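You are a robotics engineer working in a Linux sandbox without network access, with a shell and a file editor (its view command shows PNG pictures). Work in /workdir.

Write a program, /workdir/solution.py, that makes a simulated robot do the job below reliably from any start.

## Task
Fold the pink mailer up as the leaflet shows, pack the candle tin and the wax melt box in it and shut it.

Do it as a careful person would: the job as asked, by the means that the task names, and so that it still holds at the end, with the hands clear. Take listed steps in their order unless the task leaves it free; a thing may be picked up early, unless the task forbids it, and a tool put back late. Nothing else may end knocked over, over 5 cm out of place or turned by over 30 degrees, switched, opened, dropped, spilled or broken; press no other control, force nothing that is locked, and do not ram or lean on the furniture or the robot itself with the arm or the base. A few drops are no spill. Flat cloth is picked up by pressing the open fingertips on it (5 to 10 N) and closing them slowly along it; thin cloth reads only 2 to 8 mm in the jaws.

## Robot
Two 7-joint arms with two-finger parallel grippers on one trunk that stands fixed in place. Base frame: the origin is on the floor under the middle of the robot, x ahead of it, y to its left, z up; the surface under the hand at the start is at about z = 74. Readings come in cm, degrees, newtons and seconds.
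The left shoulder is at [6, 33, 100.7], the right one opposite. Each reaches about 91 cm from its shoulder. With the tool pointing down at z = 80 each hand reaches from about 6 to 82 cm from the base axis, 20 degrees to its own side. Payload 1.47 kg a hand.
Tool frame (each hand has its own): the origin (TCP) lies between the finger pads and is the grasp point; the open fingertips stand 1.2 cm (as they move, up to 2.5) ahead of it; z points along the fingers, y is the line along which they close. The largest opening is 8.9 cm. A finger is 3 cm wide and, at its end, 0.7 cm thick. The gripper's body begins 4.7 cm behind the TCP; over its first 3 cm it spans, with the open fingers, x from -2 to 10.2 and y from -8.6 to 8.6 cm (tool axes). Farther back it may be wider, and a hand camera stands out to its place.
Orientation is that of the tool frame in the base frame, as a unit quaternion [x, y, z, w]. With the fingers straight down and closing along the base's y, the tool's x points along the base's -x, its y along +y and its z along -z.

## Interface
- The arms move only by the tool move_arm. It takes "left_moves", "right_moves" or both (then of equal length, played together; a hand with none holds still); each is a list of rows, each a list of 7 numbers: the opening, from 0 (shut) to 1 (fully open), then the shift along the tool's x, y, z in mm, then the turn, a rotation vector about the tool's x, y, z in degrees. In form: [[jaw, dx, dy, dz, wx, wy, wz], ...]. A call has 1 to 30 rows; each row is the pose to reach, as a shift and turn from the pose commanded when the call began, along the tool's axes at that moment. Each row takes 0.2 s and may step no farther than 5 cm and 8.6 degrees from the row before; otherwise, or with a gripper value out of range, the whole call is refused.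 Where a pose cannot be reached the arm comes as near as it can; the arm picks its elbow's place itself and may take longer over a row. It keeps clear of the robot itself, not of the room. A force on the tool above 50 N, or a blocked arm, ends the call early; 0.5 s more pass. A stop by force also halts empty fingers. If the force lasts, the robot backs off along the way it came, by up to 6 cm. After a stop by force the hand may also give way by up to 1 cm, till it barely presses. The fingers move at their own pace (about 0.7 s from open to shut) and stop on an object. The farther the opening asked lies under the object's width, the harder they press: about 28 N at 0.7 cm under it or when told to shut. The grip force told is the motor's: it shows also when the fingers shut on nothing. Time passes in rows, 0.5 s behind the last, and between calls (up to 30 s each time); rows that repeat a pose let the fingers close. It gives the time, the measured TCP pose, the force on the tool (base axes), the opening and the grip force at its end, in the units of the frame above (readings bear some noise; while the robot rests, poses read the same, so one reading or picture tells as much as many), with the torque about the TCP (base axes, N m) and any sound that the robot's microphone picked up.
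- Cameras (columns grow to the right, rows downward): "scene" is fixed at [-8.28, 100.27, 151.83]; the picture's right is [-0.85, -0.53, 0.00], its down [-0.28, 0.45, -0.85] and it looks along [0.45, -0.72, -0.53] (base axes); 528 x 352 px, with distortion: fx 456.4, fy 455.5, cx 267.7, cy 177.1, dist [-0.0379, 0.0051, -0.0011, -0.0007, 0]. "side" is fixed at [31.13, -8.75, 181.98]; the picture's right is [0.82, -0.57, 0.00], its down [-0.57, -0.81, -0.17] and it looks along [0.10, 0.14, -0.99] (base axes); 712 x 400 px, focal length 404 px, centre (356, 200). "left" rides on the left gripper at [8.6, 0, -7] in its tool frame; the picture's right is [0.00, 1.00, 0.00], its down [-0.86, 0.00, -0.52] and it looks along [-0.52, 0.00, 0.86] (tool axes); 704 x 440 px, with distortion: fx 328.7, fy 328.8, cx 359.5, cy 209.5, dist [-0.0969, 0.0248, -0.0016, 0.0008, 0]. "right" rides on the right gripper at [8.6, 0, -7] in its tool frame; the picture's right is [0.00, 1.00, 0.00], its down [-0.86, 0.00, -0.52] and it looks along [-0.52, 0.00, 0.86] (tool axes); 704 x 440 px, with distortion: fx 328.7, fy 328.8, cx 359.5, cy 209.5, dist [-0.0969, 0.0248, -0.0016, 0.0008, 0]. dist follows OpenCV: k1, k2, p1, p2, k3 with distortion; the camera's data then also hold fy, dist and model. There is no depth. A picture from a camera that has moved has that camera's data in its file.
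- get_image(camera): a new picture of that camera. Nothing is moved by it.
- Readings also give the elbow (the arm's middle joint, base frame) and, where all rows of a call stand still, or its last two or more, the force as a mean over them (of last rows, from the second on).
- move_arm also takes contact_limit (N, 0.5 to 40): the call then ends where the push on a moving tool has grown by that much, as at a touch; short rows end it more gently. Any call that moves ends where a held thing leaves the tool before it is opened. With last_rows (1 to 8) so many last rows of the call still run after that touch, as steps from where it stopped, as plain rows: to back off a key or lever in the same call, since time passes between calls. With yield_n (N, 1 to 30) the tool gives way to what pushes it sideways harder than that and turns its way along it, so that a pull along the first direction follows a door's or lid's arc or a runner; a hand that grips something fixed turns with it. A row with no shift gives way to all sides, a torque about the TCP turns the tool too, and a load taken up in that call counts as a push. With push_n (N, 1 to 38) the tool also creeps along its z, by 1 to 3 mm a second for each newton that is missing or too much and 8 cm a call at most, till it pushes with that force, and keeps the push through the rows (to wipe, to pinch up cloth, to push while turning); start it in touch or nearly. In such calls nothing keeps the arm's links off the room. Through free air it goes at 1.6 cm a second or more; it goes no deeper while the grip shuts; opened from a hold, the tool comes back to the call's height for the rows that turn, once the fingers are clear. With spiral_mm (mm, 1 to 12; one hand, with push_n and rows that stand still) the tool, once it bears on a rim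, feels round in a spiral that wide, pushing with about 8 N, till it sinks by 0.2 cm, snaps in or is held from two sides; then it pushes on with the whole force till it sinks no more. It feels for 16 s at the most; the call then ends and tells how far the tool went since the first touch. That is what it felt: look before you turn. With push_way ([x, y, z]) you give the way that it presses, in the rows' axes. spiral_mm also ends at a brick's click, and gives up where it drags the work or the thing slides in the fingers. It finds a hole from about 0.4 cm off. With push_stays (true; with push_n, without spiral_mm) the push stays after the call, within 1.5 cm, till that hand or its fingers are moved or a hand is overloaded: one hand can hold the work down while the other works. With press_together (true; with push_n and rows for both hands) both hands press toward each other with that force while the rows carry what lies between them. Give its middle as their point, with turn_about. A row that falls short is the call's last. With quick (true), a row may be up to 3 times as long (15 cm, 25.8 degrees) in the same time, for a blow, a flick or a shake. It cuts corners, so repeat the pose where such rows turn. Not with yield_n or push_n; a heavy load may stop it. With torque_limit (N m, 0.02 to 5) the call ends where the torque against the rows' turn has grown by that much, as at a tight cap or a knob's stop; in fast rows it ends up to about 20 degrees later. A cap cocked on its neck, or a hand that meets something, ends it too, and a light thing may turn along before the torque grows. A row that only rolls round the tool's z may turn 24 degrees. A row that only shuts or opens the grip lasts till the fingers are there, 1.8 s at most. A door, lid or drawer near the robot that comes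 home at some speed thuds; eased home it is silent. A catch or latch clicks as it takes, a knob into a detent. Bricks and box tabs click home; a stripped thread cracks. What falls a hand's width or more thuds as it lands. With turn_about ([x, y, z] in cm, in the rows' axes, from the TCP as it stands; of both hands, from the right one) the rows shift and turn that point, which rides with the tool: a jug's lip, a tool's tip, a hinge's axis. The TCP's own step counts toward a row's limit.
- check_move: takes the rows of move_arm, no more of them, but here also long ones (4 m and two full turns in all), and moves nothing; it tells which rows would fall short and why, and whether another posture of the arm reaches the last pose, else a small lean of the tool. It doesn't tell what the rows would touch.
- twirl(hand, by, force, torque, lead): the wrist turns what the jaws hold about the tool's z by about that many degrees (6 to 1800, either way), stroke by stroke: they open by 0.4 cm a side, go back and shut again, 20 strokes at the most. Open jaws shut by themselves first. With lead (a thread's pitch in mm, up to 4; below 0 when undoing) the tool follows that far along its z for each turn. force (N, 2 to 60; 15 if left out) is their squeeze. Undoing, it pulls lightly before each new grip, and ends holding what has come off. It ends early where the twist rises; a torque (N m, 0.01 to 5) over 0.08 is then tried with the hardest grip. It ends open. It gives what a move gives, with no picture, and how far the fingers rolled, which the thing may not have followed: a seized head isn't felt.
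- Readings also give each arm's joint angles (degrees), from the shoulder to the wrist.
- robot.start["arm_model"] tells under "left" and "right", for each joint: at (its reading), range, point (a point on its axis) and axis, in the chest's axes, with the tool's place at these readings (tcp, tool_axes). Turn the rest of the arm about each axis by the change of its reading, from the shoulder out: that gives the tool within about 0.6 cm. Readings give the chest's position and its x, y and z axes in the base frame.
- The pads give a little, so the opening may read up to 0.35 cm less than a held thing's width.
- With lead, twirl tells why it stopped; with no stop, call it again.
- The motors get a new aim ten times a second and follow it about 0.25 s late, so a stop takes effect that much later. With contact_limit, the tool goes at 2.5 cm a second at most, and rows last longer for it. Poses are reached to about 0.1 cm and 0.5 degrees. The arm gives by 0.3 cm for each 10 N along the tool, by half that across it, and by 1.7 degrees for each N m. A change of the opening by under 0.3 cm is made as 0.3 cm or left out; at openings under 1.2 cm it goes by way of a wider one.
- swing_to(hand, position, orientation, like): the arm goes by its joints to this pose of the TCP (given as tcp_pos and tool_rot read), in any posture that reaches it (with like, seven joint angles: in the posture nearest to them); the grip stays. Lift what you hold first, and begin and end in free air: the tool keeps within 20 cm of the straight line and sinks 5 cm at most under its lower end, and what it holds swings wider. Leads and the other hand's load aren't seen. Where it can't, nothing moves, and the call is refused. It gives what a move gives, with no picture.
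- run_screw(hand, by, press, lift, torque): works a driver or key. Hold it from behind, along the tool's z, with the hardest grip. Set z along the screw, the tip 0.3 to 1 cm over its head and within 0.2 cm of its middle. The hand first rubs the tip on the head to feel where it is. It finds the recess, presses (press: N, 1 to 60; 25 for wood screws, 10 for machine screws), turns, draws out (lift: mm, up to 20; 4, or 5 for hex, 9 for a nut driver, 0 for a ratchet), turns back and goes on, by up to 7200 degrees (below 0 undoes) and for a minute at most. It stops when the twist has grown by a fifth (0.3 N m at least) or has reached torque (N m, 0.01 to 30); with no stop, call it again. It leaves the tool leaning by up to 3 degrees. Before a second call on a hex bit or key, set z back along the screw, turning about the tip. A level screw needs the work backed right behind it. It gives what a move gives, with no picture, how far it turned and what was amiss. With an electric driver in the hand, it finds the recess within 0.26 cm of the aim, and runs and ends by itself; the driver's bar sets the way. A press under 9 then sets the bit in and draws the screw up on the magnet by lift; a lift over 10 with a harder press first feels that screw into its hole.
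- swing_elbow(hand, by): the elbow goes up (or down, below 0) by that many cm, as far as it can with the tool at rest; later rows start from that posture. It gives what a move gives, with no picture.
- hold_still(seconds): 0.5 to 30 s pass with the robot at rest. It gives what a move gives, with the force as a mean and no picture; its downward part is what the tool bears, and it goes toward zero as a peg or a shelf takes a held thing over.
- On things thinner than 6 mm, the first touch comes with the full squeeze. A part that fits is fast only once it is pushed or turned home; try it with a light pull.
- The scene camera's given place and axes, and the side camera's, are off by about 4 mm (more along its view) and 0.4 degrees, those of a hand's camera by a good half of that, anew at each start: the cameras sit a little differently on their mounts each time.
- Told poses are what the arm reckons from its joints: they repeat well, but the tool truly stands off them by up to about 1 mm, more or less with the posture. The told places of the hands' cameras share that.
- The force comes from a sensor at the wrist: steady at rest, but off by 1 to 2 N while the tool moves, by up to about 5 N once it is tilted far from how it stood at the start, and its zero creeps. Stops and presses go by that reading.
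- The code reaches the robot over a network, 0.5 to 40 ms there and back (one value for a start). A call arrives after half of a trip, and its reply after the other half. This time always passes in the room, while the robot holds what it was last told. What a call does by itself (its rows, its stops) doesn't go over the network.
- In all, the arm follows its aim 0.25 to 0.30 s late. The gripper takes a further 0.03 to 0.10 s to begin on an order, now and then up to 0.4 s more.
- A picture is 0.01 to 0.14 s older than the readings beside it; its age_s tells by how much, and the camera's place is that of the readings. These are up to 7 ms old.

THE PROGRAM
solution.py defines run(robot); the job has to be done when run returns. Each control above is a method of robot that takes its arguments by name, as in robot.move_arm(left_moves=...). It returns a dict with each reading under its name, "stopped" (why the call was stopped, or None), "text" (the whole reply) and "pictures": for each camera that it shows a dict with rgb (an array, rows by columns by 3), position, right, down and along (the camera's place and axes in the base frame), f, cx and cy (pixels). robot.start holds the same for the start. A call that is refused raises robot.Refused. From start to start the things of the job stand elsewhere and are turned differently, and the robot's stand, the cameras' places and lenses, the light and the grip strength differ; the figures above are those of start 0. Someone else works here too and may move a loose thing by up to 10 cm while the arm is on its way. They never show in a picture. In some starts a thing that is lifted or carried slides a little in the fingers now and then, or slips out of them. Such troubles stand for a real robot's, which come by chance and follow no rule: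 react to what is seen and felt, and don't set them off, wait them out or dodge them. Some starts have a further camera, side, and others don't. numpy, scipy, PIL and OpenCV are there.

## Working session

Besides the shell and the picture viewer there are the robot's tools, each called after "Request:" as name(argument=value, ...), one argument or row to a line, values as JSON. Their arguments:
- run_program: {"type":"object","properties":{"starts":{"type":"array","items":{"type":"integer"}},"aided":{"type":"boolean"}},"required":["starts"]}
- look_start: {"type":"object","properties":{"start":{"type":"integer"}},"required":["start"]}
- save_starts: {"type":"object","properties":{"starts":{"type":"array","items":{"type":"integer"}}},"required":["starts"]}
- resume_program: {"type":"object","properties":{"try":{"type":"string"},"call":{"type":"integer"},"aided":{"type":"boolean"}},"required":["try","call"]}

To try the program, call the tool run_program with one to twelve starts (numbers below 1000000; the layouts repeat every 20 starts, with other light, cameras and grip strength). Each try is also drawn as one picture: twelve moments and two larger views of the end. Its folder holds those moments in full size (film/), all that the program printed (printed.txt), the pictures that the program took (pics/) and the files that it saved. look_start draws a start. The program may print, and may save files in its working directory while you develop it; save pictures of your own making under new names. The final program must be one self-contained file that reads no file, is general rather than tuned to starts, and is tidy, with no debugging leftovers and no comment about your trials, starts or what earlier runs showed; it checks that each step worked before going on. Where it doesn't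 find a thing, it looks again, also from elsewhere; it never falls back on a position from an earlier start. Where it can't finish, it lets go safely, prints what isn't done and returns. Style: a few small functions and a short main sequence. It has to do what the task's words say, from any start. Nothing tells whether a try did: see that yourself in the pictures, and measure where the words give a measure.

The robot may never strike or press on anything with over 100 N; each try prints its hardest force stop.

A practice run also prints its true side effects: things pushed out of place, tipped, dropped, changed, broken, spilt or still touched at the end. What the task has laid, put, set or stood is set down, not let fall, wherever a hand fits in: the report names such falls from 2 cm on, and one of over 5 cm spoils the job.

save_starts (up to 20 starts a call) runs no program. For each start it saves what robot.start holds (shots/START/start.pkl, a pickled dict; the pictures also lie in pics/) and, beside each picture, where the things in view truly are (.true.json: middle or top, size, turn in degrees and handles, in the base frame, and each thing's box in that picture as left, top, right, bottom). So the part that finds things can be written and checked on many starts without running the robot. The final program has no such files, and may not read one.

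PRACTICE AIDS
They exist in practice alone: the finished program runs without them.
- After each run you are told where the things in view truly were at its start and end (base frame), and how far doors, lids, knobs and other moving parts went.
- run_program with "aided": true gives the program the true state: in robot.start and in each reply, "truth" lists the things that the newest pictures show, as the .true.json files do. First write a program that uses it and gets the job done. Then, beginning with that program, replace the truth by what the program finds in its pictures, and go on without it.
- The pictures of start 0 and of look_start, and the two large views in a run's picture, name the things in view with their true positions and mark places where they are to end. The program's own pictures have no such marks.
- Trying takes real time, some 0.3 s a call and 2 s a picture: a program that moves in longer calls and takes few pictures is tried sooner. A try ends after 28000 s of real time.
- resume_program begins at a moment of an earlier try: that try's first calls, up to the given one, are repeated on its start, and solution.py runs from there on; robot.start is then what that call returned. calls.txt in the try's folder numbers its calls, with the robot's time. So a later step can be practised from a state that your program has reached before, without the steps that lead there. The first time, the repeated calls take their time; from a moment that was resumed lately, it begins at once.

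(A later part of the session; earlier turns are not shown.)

```bash
cd /workdir; cat src/c_skills.py
```

```text
# ---------------------------------------------------------------- moving and holding the mailer

def hold(arms, hand, point, R, force=15):
    """Pins the card to the table with the shut fingers."""
    spot = tip_on(point, -Z, R, 0)
    arms.go(hand, spot.by(9 * Z), spot.by(0.7 * Z))
    arms.press(hand, force)


def brace(arms, hand, M):
    """Steadies the box with two fingertips on a side wall's top."""
    s = SIDE[hand]
    spot = tip_at(M(-2.2, 8.85 * s, 7.5), M.R @ tool(270 * s, 0, 20 * s), 3.55, x=-1.55)
    arms.go(hand, spot.by(5 * Z + 4 * s * M.v), spot.by(0.7 * Z), spot.by(0.7 * Z))
    arms.press(hand, 14)


def clamp(arms, hand, M):
    """Steadies the box by gripping a finished side wall."""
    s = SIDE[hand]
    spot = tip_at(M(0.5, 9 * s, 3.5), M.R @ tool(0, -15), 3.5)
    arms.go(hand, spot.by(9 * Z), spot, spot.jaws(0.5), spot.jaws(0.5))


def drag(arms, M, goal):
    """Slides the flat blank toward goal under two fingers, which overshoot because they slip."""
    far = max(np.linalg.norm(goal(6, v) - M(6, v)) for v in (-12, 12))
    gain, u = min(1.3 + 0.3 / far, 14 / far), np.clip(50 - (M.x + goal.x) / 2, 0, 9)
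    way = [Frame(*(np.array([M.x, M.y, M.yaw]) * (1 - t) + t * np.array([goal.x, goal.y, goal.yaw])))
           for t in np.linspace(0, gain, int(gain * far) + 3)]
    spots = {h: [tip_at(F(u, 11.5 * s), tool(270 * s), 0) for F in way] for h, s in SIDE.items()}
    arms.move({h: [spots[h][0].by(4 * Z), spots[h][0].by(0.7 * Z)] for h in SIDE})
    arms.move({h: [arms.pose[h]] * 3 for h in SIDE}, push_n=7)
    arms.move({h: [q.by((arms.pose[h].p - q.p) * Z) for q in spots[h][1:] + spots[h][-1:]] for h in SIDE}, push_n=7)


def tow(arms, M, wall, goal):
    """Takes the raised front wall in the right hand and slides the mailer to goal."""
    def grip(F, gap, up=0.0):
        return tip_at(F(-5.65, -3.2, 0.15) + F.R @ ray(wall) * (4.3 + up), F.R @ tool(270, wall - 90), gap)

    arms.go('right', grip(M, 4.4, 8), grip(M, 4.4), grip(M, 0), grip(M, 0))
    if arms.opening('right') < 0.12:
        raise Trouble('the fingers missed the front wall')
    arms.go('right', grip(goal, 0), grip(goal, 0), step=1.2)
    arms.go('right', grip(goal, 3), grip(goal, 3), grip(goal, 3, 8))


# ---------------------------------------------------------------- folding

def raise_front(arms, M, angle):
    """A slanted pad catches the front wall's edge, which has to overhang or stand up, and sweeps it over."""
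    F = M.sub(-5.65, -3.2, 0)
    R = F.R @ tool(270, -22)

    def pose(a, deeper=0.0):
        reach, face = np.interp(a, [35, 60], [1.3, 1.6]), 0.15 * Z - 0.15 * ray(a + 90)
        back = reach if a < 68 else 0
        return tip_at(F(*(face + (6.85 - reach + back) * ray(a) + deeper * ray(max(a, 68) + 90))), R, 4.44, -1, back=back)

    ready = pose(angle, -0.35 - angle / 30)
    sweep = [a for a in (*range(0, 50, 5), *range(50, 140, 10), 136, 140, 140) if a >= angle]
    arms.go('right', ready.by(-10 * R @ Z), ready.by(-2 * R @ Z), ready, *[pose(a, 0.2) for a in sweep])
    arms.wait(7)
    arms.go('right', *[pose(a) for a in range(130, 60, -10)])


def prise(arms, hand, F, length, yaw, angle=0.0, top=45, dwell=0):
    """One fingertip pins a flap at its crease, the other pad grips its free edge, and the hand rocks back.

    F lies on the crease with u pointing away from the flap."""
    pivot, tilt = np.array([0.9 if angle else 0.6, 0, 0.3]), 0.0 if angle else -1.8

    def span(lean):
        along, edge = rot(Y, lean) @ X, pivot + rot(Y, lean) @ [-0.6, 0, length * sin(angle)] - 0.15 * Z
        return along @ edge + np.sqrt((along @ edge) ** 2 - edge @ edge + length ** 2)

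    def pose(lean, shift, slack):
        pin = F(*(pivot + rot(Y, lean) @ [-0.6, 0, 0])) + shift
        at = tip_at(pin, F.R @ tool(yaw, lean + tilt), span(lean) + max(slack, -0.2), -1 if yaw == 90 else 1)
        return at.jaws(span(0 if lean < 25 or top < 30 else top) + slack)

    arms.go(hand, pose(0, 8 * Z, 0.4), *[pose(0, 0.6 * Z, 0.4)] * 2)
    free, unloaded = arms.force(hand), arms.moment(hand)
    if not arms.feel(hand, -1.6 * Z):
        raise Trouble('no table under the fingers')
    level, light = (arms.pose[hand].p - pose(0, 0 * Z, 0.4).p) * Z, arms.force(hand) - free
    probe = level - 0.45 * Z
    arms.go(hand, *[pose(0, probe, 0.4)] * 3)

    # The probing press tells how deep 20 N lie and whether both fingertips bear.
    f, m = arms.force(hand) - free, arms.moment(hand) - unloaded
    stiffness, load = np.clip((f[2] - light[2]) / 0.39, 12, 40), max(f[2], 5)
    down = probe - (20 - f[2]) / stiffness * Z + f * [1, 1, 0] / load * 0.67
    if not angle:
        lever = (m @ F.v + 0.02 * f @ F.u) / load / 0.035
        more = np.clip(0.6 * (lever + 0.4), -0.5, 1.0)
        tilt, down = tilt + more, down - 0.06 * more * Z
    arms.go(hand, pose(0, probe, 0.4), *[pose(0, probe, -0.1)] * 2, pose(0.3, (down + probe) / 2, -0.1),
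            *[pose(0.6, down, -0.55)] * 2)

    leans = [*np.arange(1.5, 24, 1.5), *np.linspace(24, top, 8 if top > 30 else 2), *[top] * 7]
    lost = arms.go(hand, *[pose(a, down + F.u * min(0.7, a / 10, 0.2 + a / 50), -0.55) for a in leans], holding=True)
    if dwell and not lost:
        arms.wait(dwell)
    if lost or arms.grip(hand) < 3:
        raise Trouble('the edge slipped off the pad')
    rest = max(2, top - 0.42 * (top + angle) - 4)
    arms.go(hand, *[pose(a, down + 0.4 * F.u, -0.55) for a in np.linspace(top, rest, 5)[1:]],
            pose(rest, (down + level) / 2, 0.3), *[pose(rest, level + h * Z, 1.4) for h in (0.3, 0.5, 6)])


def raise_back(arms, M, wall, tuck):
    """Takes the raised tuck flap, at angle tuck to the table, and pulls lid and back wall over with it."""
    def hinge(a):
        return M(5.65, 0, 0.15) + 17.9 * M.R @ ray(180 - a)

    upright, depth = max(75, tuck), min(3.2, 17.9 * sin(wall) + 6.24 * sin(tuck) + 0.1)
    R = M.R @ tool(90, 90 - upright)

    def seize(a, slack=0.0):
        edge = hinge(wall) + M.R @ (6.24 * ray(180 - a) + 0.15 * ray(270 - a))
        gap = (depth * sin(upright - a) + 0.3) / cos(upright - a) if a < upright else 0
        return tip_at(edge - slack * R @ Y, R, gap + 2 * slack, -1, back=depth)

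    def pull(a, bend=None):
        bend = bend or np.interp(a, [0, 75, 140], [75, 100, 103])
        return seize(upright).about(hinge(wall), -M.v, bend - upright).by(hinge(a) - hinge(wall)).jaws(0)

    arms.go('left', seize(tuck, 1.5).by(6 * Z), seize(tuck, 1.5), seize(tuck, 0.4),
            *[seize(a, -0.2) for a in np.linspace(tuck, upright, 7)], *[pull(wall, upright)] * 2)
    if arms.opening('left') < 0.12:
        raise Trouble('the fingers missed the tuck flap')
    if arms.go('left', *[pull(a) for a in np.linspace(wall, 143, 30)[1:]], pull(143), holding=True):
        raise Trouble('the tuck flap slipped')
    arms.wait(7)
    arms.go('left', *[pull(a, 103) for a in np.linspace(135, 83, 9)], *[pull(83, 90)] * 2)
    arms.go('left', *[pull(83, 90).jaws(3.5)] * 2, pull(83, 90).jaws(3.5).by(6 * Z))


def bend_ear(arms, hand, M, end, wall, top):
    """The shut fingers sweep an ear of the front (end -1) or back (end 1) wall inward."""
    s = SIDE[hand]
    inward, out = M.R @ (ray(wall + 90) * [-end, 1, 1]), s * M.v
    hinge = M(5.65 * end, 9 * s, 0.15) + 3.6 * M.R @ (ray(wall) * [-end, 1, 1])

    def pose(a, clear=0.0):
        push = cos(a) * inward - sin(a) * out
        R = M.R @ rot(Z, s * end * np.interp(a, [60, 160], [0, 20])) @ tool(90 * s, 0, 58 * s)
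        return tip_on(hinge + 3.8 * (cos(a) * out + sin(a) * inward) - (0.15 + clear) * push, push, R, 0, x=1.55)

    ready = pose(0, 0.9)
    arms.go(hand, ready.by(8 * out + 6 * Z), ready.by(3 * out + Z), ready,
            *[pose(a) for a in np.linspace(0, top, 13)], pose(top))
    arms.wait(5)
    arms.go(hand, *[pose(a) for a in np.linspace(top, 70, 6)], pose(70, 0.5).by(7 * out + 4 * Z))


def pull_upright(arms, hand, M, front, back):
    """Two fingertips on the ears' top edges draw the leaning front and back walls upright."""
    s = SIDE[hand]

    def pose(t):
        (u0, h0), (u1, h1) = [(5.65 + 5.7 * cos(a) - 4.1 * sin(a), 0.15 + 5.7 * sin(a) + 4.1 * cos(a))
                              for a in (front + t * (92 - front), back + t * (92 - back))]
        R = M.R @ tool(270 * s, -np.degrees(np.arctan2(h1 - h0, u0 + u1)), 6 * s)
        return tip_at(M((u1 - u0) / 2, 9.4 * s, (h0 + h1) / 2), R, min(OPEN, u0 + u1 - 1))

    arms.go(hand, arms.pose[hand].by(11 * Z), pose(0).by(5 * Z), *[pose(0).by(0.7 * Z)] * 2)
    touch, shift = arms.bear(hand, 14)
    down = (touch.p + shift - pose(0).p) * Z
    arms.go(hand, *[pose(min(t, 1)).by(down) for t in np.arange(0, 1.5, 0.2)])


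class SideWall:
    """Rolls a side wall up and over. Its shape is given by the outer wall's angle and the inner wall's bend."""

    def __init__(self, arms, hand, M):
        self.arms, self.hand, self.s = arms, hand, SIDE[hand]
        self.F = M.sub(0.5, 9.33 * self.s, -90 * self.s)

    def pose(self, outer, bend, lean, over, gap=0.0, deeper=0.0):
        """The leading finger against the inner wall, reaching `over` past its edge."""
        edge = 0.15 * Z + 6.9 * ray(outer) + 0.68 * ray(outer + max(min(12, bend / 4), bend - 130)) + 6.74 * ray(outer + bend)
        slope = max(outer + bend, 90 + lean)
        point = edge - 0.15 * ray(outer + bend + 90) - over * ray(slope) + deeper * ray(slope + 90)
        R = self.F.R @ tool(90 * self.s, lean, -self.s * np.interp(bend, [110, 150], [0, 22]))
        return tip_on(self.F(*point), self.F.R @ ray(slope + 90), R, gap, -self.s)

    def astride(self, bend):
        """As pose, with the trailing finger backing the upright outer wall."""
        lean, clear, gap = np.interp(bend, [75, 135], [-35, 0]), np.interp(bend, [65, 90], [0.8, 0]), 4.4
        for _ in range(6):
            p, R, _ = self.pose(90, bend, lean, 2.5, gap)
            u = max(self.F.local(p + R @ [x, self.s * gap / 2, tip_length(gap)])[0] for x in (-1.55, 1.55))
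            gap = float(np.clip(gap + (u + 0.15 + clear) / cos(lean), 0, OPEN))
        return self.pose(90, bend, lean, 2.5, gap)

    def lift(self, bend):
        ready = self.pose(0, bend, -25, 1.0, deeper=-1.0)
        sweep = [self.pose(a, np.interp(a, [0, 70], [bend, 60]), np.interp(a, [0, 30], [-25, -35]),
                           np.interp(a, [0, 25], [1.0, 2.5]), np.interp(a, [30, 70], [0, 6.4]), 0.15)
                 for a in (*range(3, 24, 3), *np.linspace(24, 90, 10), 90)]
        self.arms.go(self.hand, *[ready.by(h * Z) for h in (9, 2, 0.6)], self.pose(0, bend, -25, 1.0), *sweep)
        self.arms.go(self.hand, *[self.astride(b) for b in (*range(68, 111, 7), 110)])

    def roll(self):
        p, R, gap = self.astride(150)
        high = self.F.local(p + R @ Z * tip_length(gap))[2]
        pinch = [tip_at(self.F(max(w, 1) / 2 - 0.15, 0, h), R, w) for w, h in np.linspace((gap, high), (0.75, 2.7), 7)]
        self.arms.go(self.hand, *[self.astride(b) for b in np.linspace(110, 150, 7)[1:]], *pinch, pinch[-1])

    def lock(self):
        """Presses the wall's top with the palm until its tabs click into the base."""
        arms, hand = self.arms, self.hand
        for k in range(8):
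            try:
                arms.go(hand, *[arms.pose[hand]] * 12, push_n=38, push_way=(-Z @ arms.pose[hand].R).tolist())
            except Trouble as trouble:
                print(f'While pressing the {hand} wall: {trouble}')
            if 'click' in arms.last['text']:
                arms.go(hand, arms.pose[hand].by(0.8 * Z), *[arms.pose[hand].by(0.8 * Z).jaws(2.7)] * 2)
                return
            if k % 2:
                arms.lift(hand, 1.4)
        raise Trouble('no click')


def along_lid(M, angle):
    """Direction up a lid that has been shut by angle."""
    return M.R @ ray(90 - angle)


def lid_hinge(M):
    return M(5.65, 0, 0.15) + 6.9 * along_lid(M, -2)


def bend_tuck(arms, hand, M, lid, tuck):
    """Grips the tuck flap from the side and twists it forward about its crease."""
    s, crease = SIDE[hand], lid_hinge(M) + 10.96 * along_lid(M, lid)
    R = M.R @ rot(Y, -lid - tuck) @ tool(270 * s, 0, 60 * s)
    grip = tip_at(crease + 3.2 * along_lid(M, lid + tuck) + 5 * s * M.v, R, 0)
    arms.go(hand, grip.by(-9 * R @ Z).jaws(4.4), *[grip.jaws(4.4)] * 2, grip, grip)
    if arms.opening(hand) < 0.12:
        raise Trouble('the fingers missed the tuck flap')
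    arms.go(hand, *[grip.about(crease, -M.v, min(a, 100) - tuck) for a in np.arange(tuck, 125, 7.7)])
    arms.wait(2)
    back = [grip.about(crease, -M.v, a - tuck) for a in np.linspace(100, 55, 7)]
    loose = back[-1].jaws(2.7)
    arms.go(hand, *back, loose, loose, loose.by(-9 * loose.R @ Z))


def bend_wing(arms, hand, M, lid):
    """One finger sweeps a wing forward and in while the other backs the lid."""
    s = SIDE[hand]
    out, ahead, R = s * M.v, along_lid(M, lid + 90), M.R @ tool(270 * s, 0, 55 * s)
    hinge = lid_hinge(M) + 7 * along_lid(M, lid) + 8.2 * out

    def pose(a, clear=0.0):
        push, gap = cos(a) * ahead - sin(a) * out, 4.4 * sin(max(a, 90)) + np.interp(a, [90, 125], [1.4, 0.3])
        return tip_on(hinge + 4.4 * (cos(a) * out + sin(a) * ahead) - (0.15 + clear) * push, push, R, gap, -s, -1.55)

    arms.go(hand, pose(0, 1).by(7 * out + 5 * Z), pose(0, 1), *[pose(a) for a in range(0, 161, 10)], pose(160))
    arms.wait(6)
    arms.go(hand, *[pose(a) for a in range(160, 99, -15)], pose(90, 0.5), pose(90, 0.5).by(8 * out + 3 * Z))


def shut_lid(arms, hand, M, tuck):
    """One finger leads the tuck flap down behind the front wall, then the other presses the lid home."""
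    s = SIDE[hand]
    way = np.array([(0, tuck, 3.5, 0), (12, tuck + 6, 3.5, 0), (25, 68, 3.5, 0), (35, 78, 3.5, 0), (42, 90, 3.5, 5),
                    (48, 103, 3.4, 12), (53, 110, 3.2, 18), (61, 111, 3.0, 25), (67, 109, 2.9, 28)])

    def lead(t):
        lid, flap, reach, lean = [np.interp(t, range(len(way)), column) for column in way.T]
        crease, over = lid_hinge(M) + 10.96 * along_lid(M, lid), along_lid(M, lid - 90)
        point = crease + reach * along_lid(M, lid + flap) + 0.15 * along_lid(M, lid + flap - 90)
        gap = 5.0 if t <= 4 else ((point - crease) @ over - 0.15) / (along_lid(M, 90 + lean) @ over)
        return tip_at(point, M.R @ tool(270 * s, -lean), gap, -s)

    def press(lid):
        point = lid_hinge(M) + 7.3 * along_lid(M, lid) + 0.15 * along_lid(M, lid - 90)
        return tip_on(point, along_lid(M, lid + 90), M.R @ tool(270 * s, np.interp(lid, [67, 80], [-28, 0])), 6.66, s)

    arms.go(hand, lead(0).by(7 * Z + 16 * s * M.v), lead(0).by(7 * Z), lead(0).by(Z))
    arms.go(hand, *[lead(t) for t in np.arange(0, 8.3, 0.25)])
    arms.go(hand, *[press(a) for a in (*np.linspace(68, 89, 12), 89, 92, 92, 92)])
    arms.wait(8)
    arms.go(hand, press(88), press(84), step=1.5)


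# ---------------------------------------------------------------- the goods

class Good(NamedTuple):
    """A thing to pack. It is gripped across its width, offset toward the robot, with the hand pitched back."""
    name: str
    find: Callable
    width: float
    radius: float
    symmetry: float
    offset: float
    pitch: float

    def grip(self, F, floor=0.0):
        point = F(-self.offset, 0, floor + 0.45 + 1.55 * sin(self.pitch))
        return tip_at(point, F.R @ tool(0, -self.pitch), self.width)

    def turned(self, F, yaw):
        """The same thing's frame, turned by its symmetry to the nearest to yaw."""
        return Frame(F.x, F.y, F.yaw + self.symmetry * round((yaw - F.yaw) / self.symmetry))


TIN = Good('candle tin', find_tin, 5.4, 2.7, 1, 0.0, 18)
WAX = Good('wax melt box', find_wax, 4.6, 4.3, 180, 1.0, 5)


def take(arms, good, F):
    around = good.grip(F).jaws(good.width + 2.2)
    arms.go('right', around.by(3.2 * Z))
    if arms.go('right', around, step=0.5, contact_limit=8):
        raise Trouble('the fingers met something')
    arms.go('right', *[around.jaws(good.width - 0.8)] * 3)
    if abs(arms.opening('right') - good.width) > 0.45:
        raise Trouble(f'the {good.name} is not in the jaws')


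def carry(arms, good, frames, height):
    """Lifts the thing, carries it through the frames and sets it down at the last one."""
    first, *rest = frames
    way = [good.grip(F, height) for F in (first, Frame(first.x, first.y, max(first.yaw, -120)), *rest)]
    way += [good.grip(rest[-1], 2.0)] * 2
    lost = arms.go('right', *[pose.jaws(good.width - 0.8) for pose in way], step=3, holding=True)
    if lost or arms.opening('right') < good.width - 0.45:
        raise Trouble(f'the {good.name} slipped out')
    arms.feel('right', -3 * Z)
    loose = arms.pose['right'].jaws(good.width + 0.6)
    arms.go('right', loose, loose, loose.by(11 * Z))


def shove(arms, M, u, v, s):
    """The shut fingers push the tin from (u, v) toward the box's side s."""
    def pose(tin, h):
        return tip_at(M(u, tin - 4.5 * s, h), M.R @ tool(0, -18, 15 * s), 0)

    arms.go('right', *[pose(v - 0.6 * s, 11)] * 3, pose(v - 0.6 * s, 1.4), pose(v, 1.4))
    arms.go('right', *[pose(5.4 * s, 1.4)] * 2, pose(4.6 * s, 1.5), pose(4.6 * s, 12), step=1.0)
```

```bash
cd /workdir; cat src/d_main.py; cat dev/spy.py; cat dev/mk.py; cat dev/nt.sh dev/lg.sh
```

```text
# ---------------------------------------------------------------- looking and checking

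PLATFORM = 16.5     # x up to which the robot's own platform reaches
WORK_Y = 12.0       # the mailer is folded here, where both hands reach all of it
EARS = [f'{side} {end} ear' for side in SIDE for end in ('front', 'back')]


def azimuth(hand, point):
    return np.degrees(np.arctan2(point[1] - 33 * SIDE[hand], point[0] - 6))


class Job:
    """What is known of the table, the mailer and the goods."""

    def __init__(self, robot):
        self.arms, self.errors = Arms(robot), {h: np.zeros(6) for h in SIDE}
        self.state = search([View(p) for p in robot.start['pictures'].values()], dict.fromkeys(PANELS, 0.0))
        self.loose, self.goods, self.edge, self.station = set(), {}, None, None

    @property
    def M(self):
        return Frame(*(self.state[k] for k in PLACE))

    def view(self, hand):
        return View(self.arms.picture(hand), self.errors[hand])

    def lookout(self, hand, yaw):
        """The hand's place above its side of the mailer. At yaw 90 its camera is inward, at 270 outward."""
        s, M = SIDE[hand], self.M
        F = Frame(np.clip(M.x, 37, 47), np.clip(M.y, 5, 16), np.clip(M.yaw, -10, 10))
        return Pose(F(-2, 20 * s, 26), F.R @ tool(yaw * s, 0, 12 * s), OPEN)

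    def face(self, **yaws):
        """Turns hands at their lookouts, elbow up."""
        for hand, yaw in yaws.items():
            goal, now = self.lookout(hand, yaw), self.arms.pose[hand]
            if rows_between(now, goal, 3) > 1 or abs(self.arms.joints(hand)[2]) > 25:
                aside = SIDE[hand] * azimuth(hand, goal.p)
                self.arms.swing(hand, goal, [-aside, 5, 0, 120, 0, 60, yaw - aside - 180])

    def withdraw(self):
        """Lifts the hands off the work and brings them to their lookouts."""
        paths = {}
        for hand, now in self.arms.pose.items():
            yaw = SIDE[hand] * np.degrees(np.arctan2(-now.R[0, 1], now.R[1, 1]))
            paths[hand] = [now.by(max(0, TABLE + 21 - now.p[2]) * Z),
                           self.lookout(hand, np.clip((yaw + 30) % 360 - 30, 30, 290))]
        self.arms.move(paths)

    def let_go(self):
        """Sets down what the right hand carries and opens the jaws that grip something."""
        arms = self.arms
        if arms.grip('right') > 3 and any(abs(arms.opening('right') - good.width) < 0.3 for good in self.goods):
            arms.feel('right', (TABLE + 2 - arms.pose['right'].p[2]) * Z)
        arms.move({h: [arms.pose[h].by(0.5 * Z).jaws(min(OPEN, arms.opening(h) + 1.5 * (arms.grip(h) > 3)))] * 3
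                   for h in SIDE})

    def look(self, expected=None):
        """Measures the mailer, with a closer look at what is expected to have changed."""
        self.withdraw()
        self.face(left=270, right=270)
        expected = expected or {}
        self.loose |= set(expected) - set(PLACE)
        self.state = measure([self.view(h) for h in SIDE], self.state, expected, self.loose)

    def until(self, done, step, expected=None, tries=3, look=None):
        """Repeats a step until the pictures show that it has worked."""
        for _ in range(tries):
            if done():
                return
            try:
                step()
            except Trouble as trouble:
                print(f'Setback: {trouble}')
                self.let_go()
            look() if look else self.look(expected)
        if not done():
            raise Trouble('a step failed again and again')

    def bend(self, least, step, expected, tries=3):
        """Repeats a step, with the mailer at its station, until its creases have the least angle."""
        def at_station():
            self.bring(self.station, 2.2)
            step(self.M)

        self.until(lambda: all(self.state[crease] >= least for crease in expected), at_station, expected, tries)

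    def bring(self, goal, slack):
        """Tows the mailer to goal unless it is about there."""
        def step():
            self.face(right=90)
            tow(self.arms, self.M, self.state['front wall'], goal)

        self.until(lambda: np.linalg.norm(self.M(0, 0) - goal(0, 0)) < slack and abs(self.M.yaw - goal.yaw) < 3 * slack,
                   step, {'x': goal.x, 'y': goal.y, 'yaw': goal.yaw})

    def peer(self, good):
        """Looks for a thing inside the box; gives its place in the box's frame or None."""
        self.arms.go('right', Pose(self.M(-3, 0, 22), self.M.R @ tool(0), OPEN))
        found = good.find(self.view('right'), 0.3)
        if found and (np.abs(self.M.local(found(0, 0))) < [5, 8, 1]).all():
            return self.M.local(found(0, 0))[:2]
        return None

    def seek(self, good):
        """Looks for a thing on the table from one side after the other."""
        self.withdraw()
        for hand in ('right', 'left'):
            for yaw in (30, 150, 270, 90, 210):
                self.face(**{hand: yaw})
                self.goods[good] = good.find(self.view(hand), 0)
                if self.goods[good]:
                    return
        raise Trouble(f'the {good.name} is nowhere to be seen')

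    def pick(self, good):
        """Hovers over the thing until it is seen where it was expected, then grips it. Gives its frame."""
        for _ in range(4):
            if not self.goods.get(good):
                self.seek(good)
            F = good.turned(self.goods[good], azimuth('right', self.goods[good](0, 0)) - 90 - good.symmetry / 7)
            self.withdraw()
            self.face(right=max(0, -F.yaw))
            self.arms.go('right', good.grip(F).by(15 * Z).jaws(OPEN))
            seen = self.goods[good] = good.find(self.view('right'), 0)
            if seen and np.linalg.norm(seen(0, 0) - F(0, 0)) < 3:
                F = good.turned(seen, F.yaw)
                take(self.arms, good, F)
                return F
        raise Trouble(f'the {good.name} is not where it was seen')


# ---------------------------------------------------------------- the steps

def survey(job):
    """Finds the mailer, the table's edge and the goods, and with them how the hand cameras sit."""
    views = []
    for yaw in (30, 150, 270):
        job.face(left=yaw, right=yaw)
        views += [job.view(hand) for hand in ('right', 'left')]
    job.state = refine(views, search(views, job.state), [], list(job.errors.values()))
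    if match(views, job.state) < 0.9:
        raise Trouble('no flat mailer is to be seen')
    job.edge = table_edge(views)
    for good in (TIN, WAX):
        job.goods[good] = next(filter(None, (good.find(view, 0) for view in views)), None)
        if not job.goods[good]:
            job.seek(good)


def box_station(job):
    return Frame(max(41.3, job.edge + 6.5), WORK_Y, 0)


def make_room(job):
    """Moves goods that lie where the hands will fold to beside the lid."""
    M, outline = box_station(job), np.vstack([edge for edge, _ in shape(job.state)])

    def clearance(point):
        u, v, _ = M.local(point)
        return min(max(u - 11.5, -33 - v), max(u - 31, -20 - v))

    def park(good, other):
        def room(spot):
            return min(clearance(spot) - good.radius, np.linalg.norm(spot - job.goods[other](0, 0)) - 10,
                       np.linalg.norm(outline - spot, axis=1).min() - good.radius - 1, 1) - 0.01 * spot[0]

        F = job.pick(good)
        spot = max((M(u, v) for u in np.arange(12, min(job.edge + 42, 66) - M.x) for v in range(-37, -22)), key=room)
        carry(job.arms, good, [F, Frame(*spot[:2], -20)], 3.4)

    def look_for(good):
        job.goods[good] = good.find(job.view('right'), 0)
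        if not job.goods[good]:
            job.seek(good)

    for good, other in ((TIN, WAX), (WAX, TIN)):
        job.until(lambda: clearance(job.goods[good](0, 0)) > good.radius - 0.5, lambda: park(good, other),
                  look=lambda: look_for(good))
    job.look()


def fold_front_wall(job):
    """The flat card offers no grip, so the front wall is first slid out over the table's edge."""
    least, most = 0.9, min(2.6, job.edge - PLATFORM - 1.9)
    goal = Frame(job.edge + 12.5 - (least + most) / 2, WORK_Y, 0)

    def overhangs():
        M = job.M
        return job.state['front wall'] > 13 or (
            least < job.edge - M(-12.5, -3.2)[0] < most and abs(M.y - goal.y) < 3 and abs(M.yaw) < 4)

    def step():
        job.until(overhangs, lambda: drag(job.arms, job.M, goal), tries=10)
        job.face(right=90)
        hold(job.arms, 'left', job.M(2.5, 5.5, 0.3), job.M.R @ tool(270, 30), 18)
        raise_front(job.arms, job.M, job.state['front wall'] * (job.state['front wall'] > 13))

    job.until(lambda: job.state['front wall'] > 68, step, {'front wall': 80}, tries=4)
    x = np.clip(41.3, job.edge + 2, job.edge + 14.5)
    job.station = Frame(x, np.interp(x, [41.3, 42], [WORK_Y, WORK_Y + 5]), np.interp(x, [34.5, 39.5], [-15, 0]))
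    job.bring(job.station, 1.0)


def loosen_inner_walls(job):
    """Lifts the inner walls' edges off the table while there is still room to rock the hand."""
    for side, s in SIDE.items():
        def step(M):
            job.face(left=180)
            if side == 'right':
                job.arms.go('right', job.lookout('right', 270).by(-20 * Y))
            prise(job.arms, 'left', M.sub(0, 16.91 * s, -90 * s), 6.74, 180 + 90 * s)

        job.bend(10, step, {f'{side} inner wall': 17}, tries=5)


def fold_back_wall(job):
    def loosen_tuck(M):
        angle = job.state['tuck flap'] * (job.state['tuck flap'] > 3)
        job.face(left=90)
        prise(job.arms, 'left', M.sub(23.51, 0, 180), 6.24, 270, angle, 45 if angle else 26, 2)

    def step(M):
        if job.state['back wall'] < 10:
            job.bend(27, loosen_tuck, {'tuck flap': 20}, tries=8)
        job.face(left=90, right=180)
        hold(job.arms, 'right', job.M(2.5, -14.5, 0.3), job.M.R @ tool(180, 0, -30))
        raise_back(job.arms, job.M, job.state['back wall'], job.state['back wall'] + job.state['tuck flap'] - 2)

    job.until(lambda: job.state['back wall'] > 62, lambda: step(job.M), {'back wall': 77, 'lid': 0, 'tuck flap': 2})
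    job.station = box_station(job)


def fold_ears(job):
    """The left ears go farther in: their side wall comes last, when the end walls stand upright."""
    for hand, top, rest in (('left', 160, 88), ('right', 140, 77)):
        def step(M):
            s = SIDE[hand]
            job.face(left=90 if hand == 'left' else 270, right=90 if hand == 'right' else 270)
            hold(job.arms, OTHER[hand], M(0, -4.5 * s, 0.3), M.R @ tool(90 * s, 0, -12 * s))
            for end, name in ((1, 'back'), (-1, 'front')):
                if job.state[f'{hand} {name} ear'] < 60:
                    bend_ear(job.arms, hand, M, end, job.state[name + ' wall'], top)

        job.bend(60, step, {f'{hand} front ear': rest, f'{hand} back ear': rest})


def fold_side_walls(job):
    for hand in ('right', 'left'):
        def step(M):
            job.face(**{hand: 30, OTHER[hand]: 270 if hand == 'right' else 30})
            wall = SideWall(job.arms, hand, M)
            if hand == 'right':
                hold(job.arms, 'left', M(0, 5.5, 0.3), M.R @ tool(270, 0, 12))
            else:
                clamp(job.arms, 'right', M)
            wall.lift(job.state[hand + ' inner wall'])
            if hand == 'right':
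                pull_upright(job.arms, 'left', M, job.state['front wall'], job.state['back wall'])
            wall.roll()
            wall.lock()
            if hand == 'left':
                job.arms.go('right', *[job.arms.pose['right'].jaws(2.7)] * 2)
            job.state.update({'front wall': 90, 'back wall': 89, **dict.fromkeys(EARS, 90),
                              hand + ' outer wall': 90, hand + ' wall top': 90, hand + ' inner wall': 90})
            job.loose -= {hand + ' inner wall', *EARS}

        job.bend(80, step, {hand + ' outer wall': 90}, tries=1)
    job.loose = {'lid', 'tuck flap'}


def pack(job):
    """The fingers only fit in the middle of the box, so the tin goes there first and is pushed aside."""
    inside = {}

    def put(good, u, v):
        F, M = job.pick(good), job.M
        aside = M.sub(-1.7, min(-22, M.local(F(0, 0))[1]), 0)
        carry(job.arms, good, [F, aside, M.sub(min(u, 0.8), v, 0), M.sub(u, v, 0)], 9.5)

    def check(good):
        job.withdraw()
        job.face(right=30)
        inside[good] = job.peer(good)
        job.goods[good] = None

    job.until(lambda: inside.get(TIN) is not None, lambda: put(TIN, 2.3, 0.3), look=lambda: check(TIN), tries=4)
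    s = 1 if inside[TIN][1] > -0.7 else -1
    job.until(lambda: s * inside[TIN][1] > 4.6, lambda: shove(job.arms, job.M, *inside[TIN], s), look=lambda: check(TIN))
    job.look()
    job.until(lambda: inside.get(WAX) is not None, lambda: put(WAX, -0.5, -0.6 * s), look=lambda: check(WAX), tries=4)
    job.look()


def fold_lid_flaps(job):
    def tuck(M):
        brace(job.arms, 'left', M)
        bend_tuck(job.arms, 'right', M, job.state['lid'], job.state['tuck flap'])

    job.bend(42, tuck, {'tuck flap': 56})
    for hand in ('right', 'left'):
        def wing(M):
            brace(job.arms, OTHER[hand], M)
            bend_wing(job.arms, hand, M, job.state['lid'])

        job.bend(85, wing, {hand + ' lid wing': 94})


def shut(job):
    def step(M):
        brace(job.arms, 'right', M)
        shut_lid(job.arms, 'left', M, job.state['tuck flap'])
        job.state['tuck flap'] = 90
        job.loose = set()

    job.bend(84, step, {'lid': 90}, tries=1)


STEPS = {'finding the things': survey, 'making room': make_room, 'the front wall': fold_front_wall,
         'loosening the inner walls': loosen_inner_walls, 'the back wall': fold_back_wall, 'the ears': fold_ears,
         'the side walls': fold_side_walls, 'packing': pack, 'the wings and the tuck flap': fold_lid_flaps,
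         'shutting the lid': shut}


def run(robot):
    job, todo = Job(robot), dict(STEPS)
    try:
        for name, step in STEPS.items():
            step(job)
            del todo[name]
        print('The mailer is folded, packed and shut.')
    except (Trouble, robot.Refused) as trouble:
        print(f'Stopping: {trouble}. Not done: {", ".join(todo)}.')
        with suppress(Trouble, robot.Refused):
            job.let_go()
            job.withdraw()


# ---- DEBUG
import pickle, time
np.set_printoptions(precision=2, suppress=True, linewidth=200)
LOG, NOTE = open('log.txt', 'w'), open('notes.txt', 'w')
_print = print
def print(*a): _print(*a); note(*a)
def note(*a):
    for f in (LOG, NOTE): _print(f'[{SPY.n}]', *a, file=f, flush=True)
def short(n): return ''.join(w[0] for w in n.split()).upper() if n != 'lid' else 'lid'
class Spy:
    def __init__(s, r): s.r, s.start, s.Refused, s.n, s.truth, s.t, s.pics = r, r.start, r.Refused, 0, {}, 0, []
    def __getattr__(s, name):
        def call(**kw):
            import traceback
            who = '/'.join(f.name for f in traceback.extract_stack()[:-1] if f.name not in ('run', '_run', '<module>', '<lambda>', 'go', 'move', 'send', 'until', 'step', 'at_station', 'bend'))[-50:]
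            r = getattr(s.r, name)(**kw); s.n += 1; s.t = r.get('time', s.t)
            if name == 'get_image':
                s.pics.append((s.n, kw['camera']))
                for t in r.get('truth', []): s.truth[t['name'].replace('pink mailer ', '')] = t
                return r
            s.truth = {}
            odd = ' | '.join(l for l in r['text'].split('\n') if not l.startswith(('time', 'left', 'right', 'chest', 'taken', 'hardest press', 'stops so far')))
            odd = odd.replace("the force on the tool changed by as much as was asked; the commanded pose now lies on the row's line, as far along as the tool got", 'touch').replace("the commanded pose is now the measured one", "")[:170]
            LOG.write(f'{s.n} {name} {who} t={s.t} {odd}\n')
            for h in SIDE:
                if h + '_moves' in kw or kw.get('hand') == h or name == 'hold_still' or np.linalg.norm(r[h + '_force']) > 3:
                    LOG.write(f'   {h[0]} p={np.array(r[h + "_tcp_pos"])} F={np.array(r.get(h + "_mean force", r[h + "_force"]))} o={r[h + "_opening"]} g={r[h + "_grasp_force"]} q={np.round(r[h + "_joint angles"]).astype(int)}\n')
            if odd and 'touch' not in odd and 'held thing' not in odd: note(who.split('/')[-1], odd)
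            LOG.flush()
            return r
        return call
def true_state():
    T = SPY.truth; m = T.get('pink mailer')
    if not m: return {}
    c = np.array(m['centre'][:2]); ys = [m['yaw'] + 90]
    for n, t in T.items():
        if n.endswith('outer wall'): d = (np.array(t['pivot'][:2]) - c) * (1 if n[0] == 'l' else -1); ys.append(np.degrees(np.arctan2(d[1], d[0])) - 90)
    return {'x': c[0], 'y': c[1], 'yaw': np.mean(ys), **{n: t['now'] for n, t in T.items() if 'now' in t}}
LOOKS = []
_look = Job.look
def look(job, expected=None):
    before = dict(job.state); _look(job, expected); T = true_state(); S = job.state
    LOOKS.append(dict(pics=SPY.pics[-2:], before=before, expected=expected or {}, loose=set(job.loose), truth=T, errors=job.errors, got=dict(S))); pickle.dump(LOOKS, open('looks.pkl', 'wb'))
    if not T: return note('look', ' '.join(f'{short(k) if k not in PLACE else k}={S[k]:.1f}' for k in PLACE + sorted(job.loose)))
    bad = [k for k in T if k in S and abs(S[k] - T[k]) > {'x': 0.6, 'y': 0.6, 'yaw': 3}.get(k, 9)]
    note(f"({T['x']:.1f},{T['y']:.1f},{T['yaw']:.1f}) e({S['x']-T['x']:.1f},{S['y']-T['y']:.1f},{S['yaw']-T['yaw']:.1f})",
         *[f'{short(k)}={T[k]:.0f}/{S[k]:.0f}' for k in PANELS if k in T and (k in (expected or {}) or abs(S[k] - T[k]) > 4)], *(['FIXED', *map(short, bad)] if bad and HELP else []))
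    if HELP: S.update({k: T[k] for k in bad})
Job.look = look
def spy_find(good):
    def find(view, floor):
        F = good.find(view, floor); t = SPY.truth.get(good.name)
        if F and t: note(good.name[:3], t['centre'], t.get('yaw'), f"e({F.x - t['centre'][0]:.2f},{F.y - t['centre'][1]:.2f}" + (f",{(F.yaw - t['yaw'] + 90) % 180 - 90:.0f})" if good.symmetry > 1 else ')'))
        elif F or t: note(good.name[:3], 'seen' if F else 'unseen', F and (round(F.x, 1), round(F.y, 1)), t and t['centre'])
        return F
    return good._replace(find=find)
TIN, WAX = spy_find(TIN), spy_find(WAX)
_run = run
def run(robot):
    global SPY
    SPY = Spy(robot); names = list(STEPS)
    def wrap(k, step):
        def f(job):
            if k == FIRST and SAVED:
                job.errors, job.state, job.loose, job.edge, st, g = pickle.loads(SAVED)
                job.station = st and Frame(*st); job.goods = {good: g.get(good.name) and Frame(*g[good.name]) for good in (TIN, WAX)}
            step(job); fr = lambda F: F and (F.x, F.y, F.yaw)
            pickle.dump((job.errors, job.state, job.loose, job.edge, fr(job.station), {g.name: fr(F) for g, F in job.goods.items()}), open(f'job{k}.pkl', 'wb'))
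            note(f'== {k} done t={SPY.t:.0f}', f'edge {job.edge:.2f}' if k == 0 else '')
        return f
    for k, n in enumerate(names):
        if FIRST <= k <= LAST: STEPS[n] = wrap(k, STEPS[n])
        else: del STEPS[n]
    if SAVED: robot.start.setdefault('pictures', {})
    _run(SPY)
"""mk.py [final | LAST [HELP [FIRST run]]]"""
import sys
src = ''.join(open(f'/workdir/src/{n}.py').read() for n in ('a_arms', 'b_eyes', 'c_skills', 'd_main'))
a = sys.argv[1:]
if a[0] != 'final':
    first = int(a[2]) if len(a) > 2 else 0
    saved = open(f'/workdir/runs/{a[3]}/job{first - 1}.pkl', 'rb').read() if first else None
    src += open('/workdir/dev/spy.py').read() + f'FIRST, LAST, HELP, SAVED = {first}, {a[0]}, {a[1] if len(a) > 1 else 1}, {saved!r}\n'
open('/workdir/solution.py', 'w').write(src)
cut -c1-200 /workdir/runs/$1/notes.txt | sed 's/the force on the tool passed its limit at/F>/; s/(the readings are from after the stop);.*//' | grep -v "^\[[0-9]*\] \(can\|wax\)"
# lg.sh run from to
awk -v a=$2 -v b=$3 '/^[0-9]+ /{n=$1} n>=a && n<=b' /workdir/runs/$1/log.txt | sed 's/the force on the tool passed its limit at/F>/; s/(the readings are from after the stop);.*//; s/move_arm //; s/  */ /g; s/\[ /[/g' | cut -c1-190
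```

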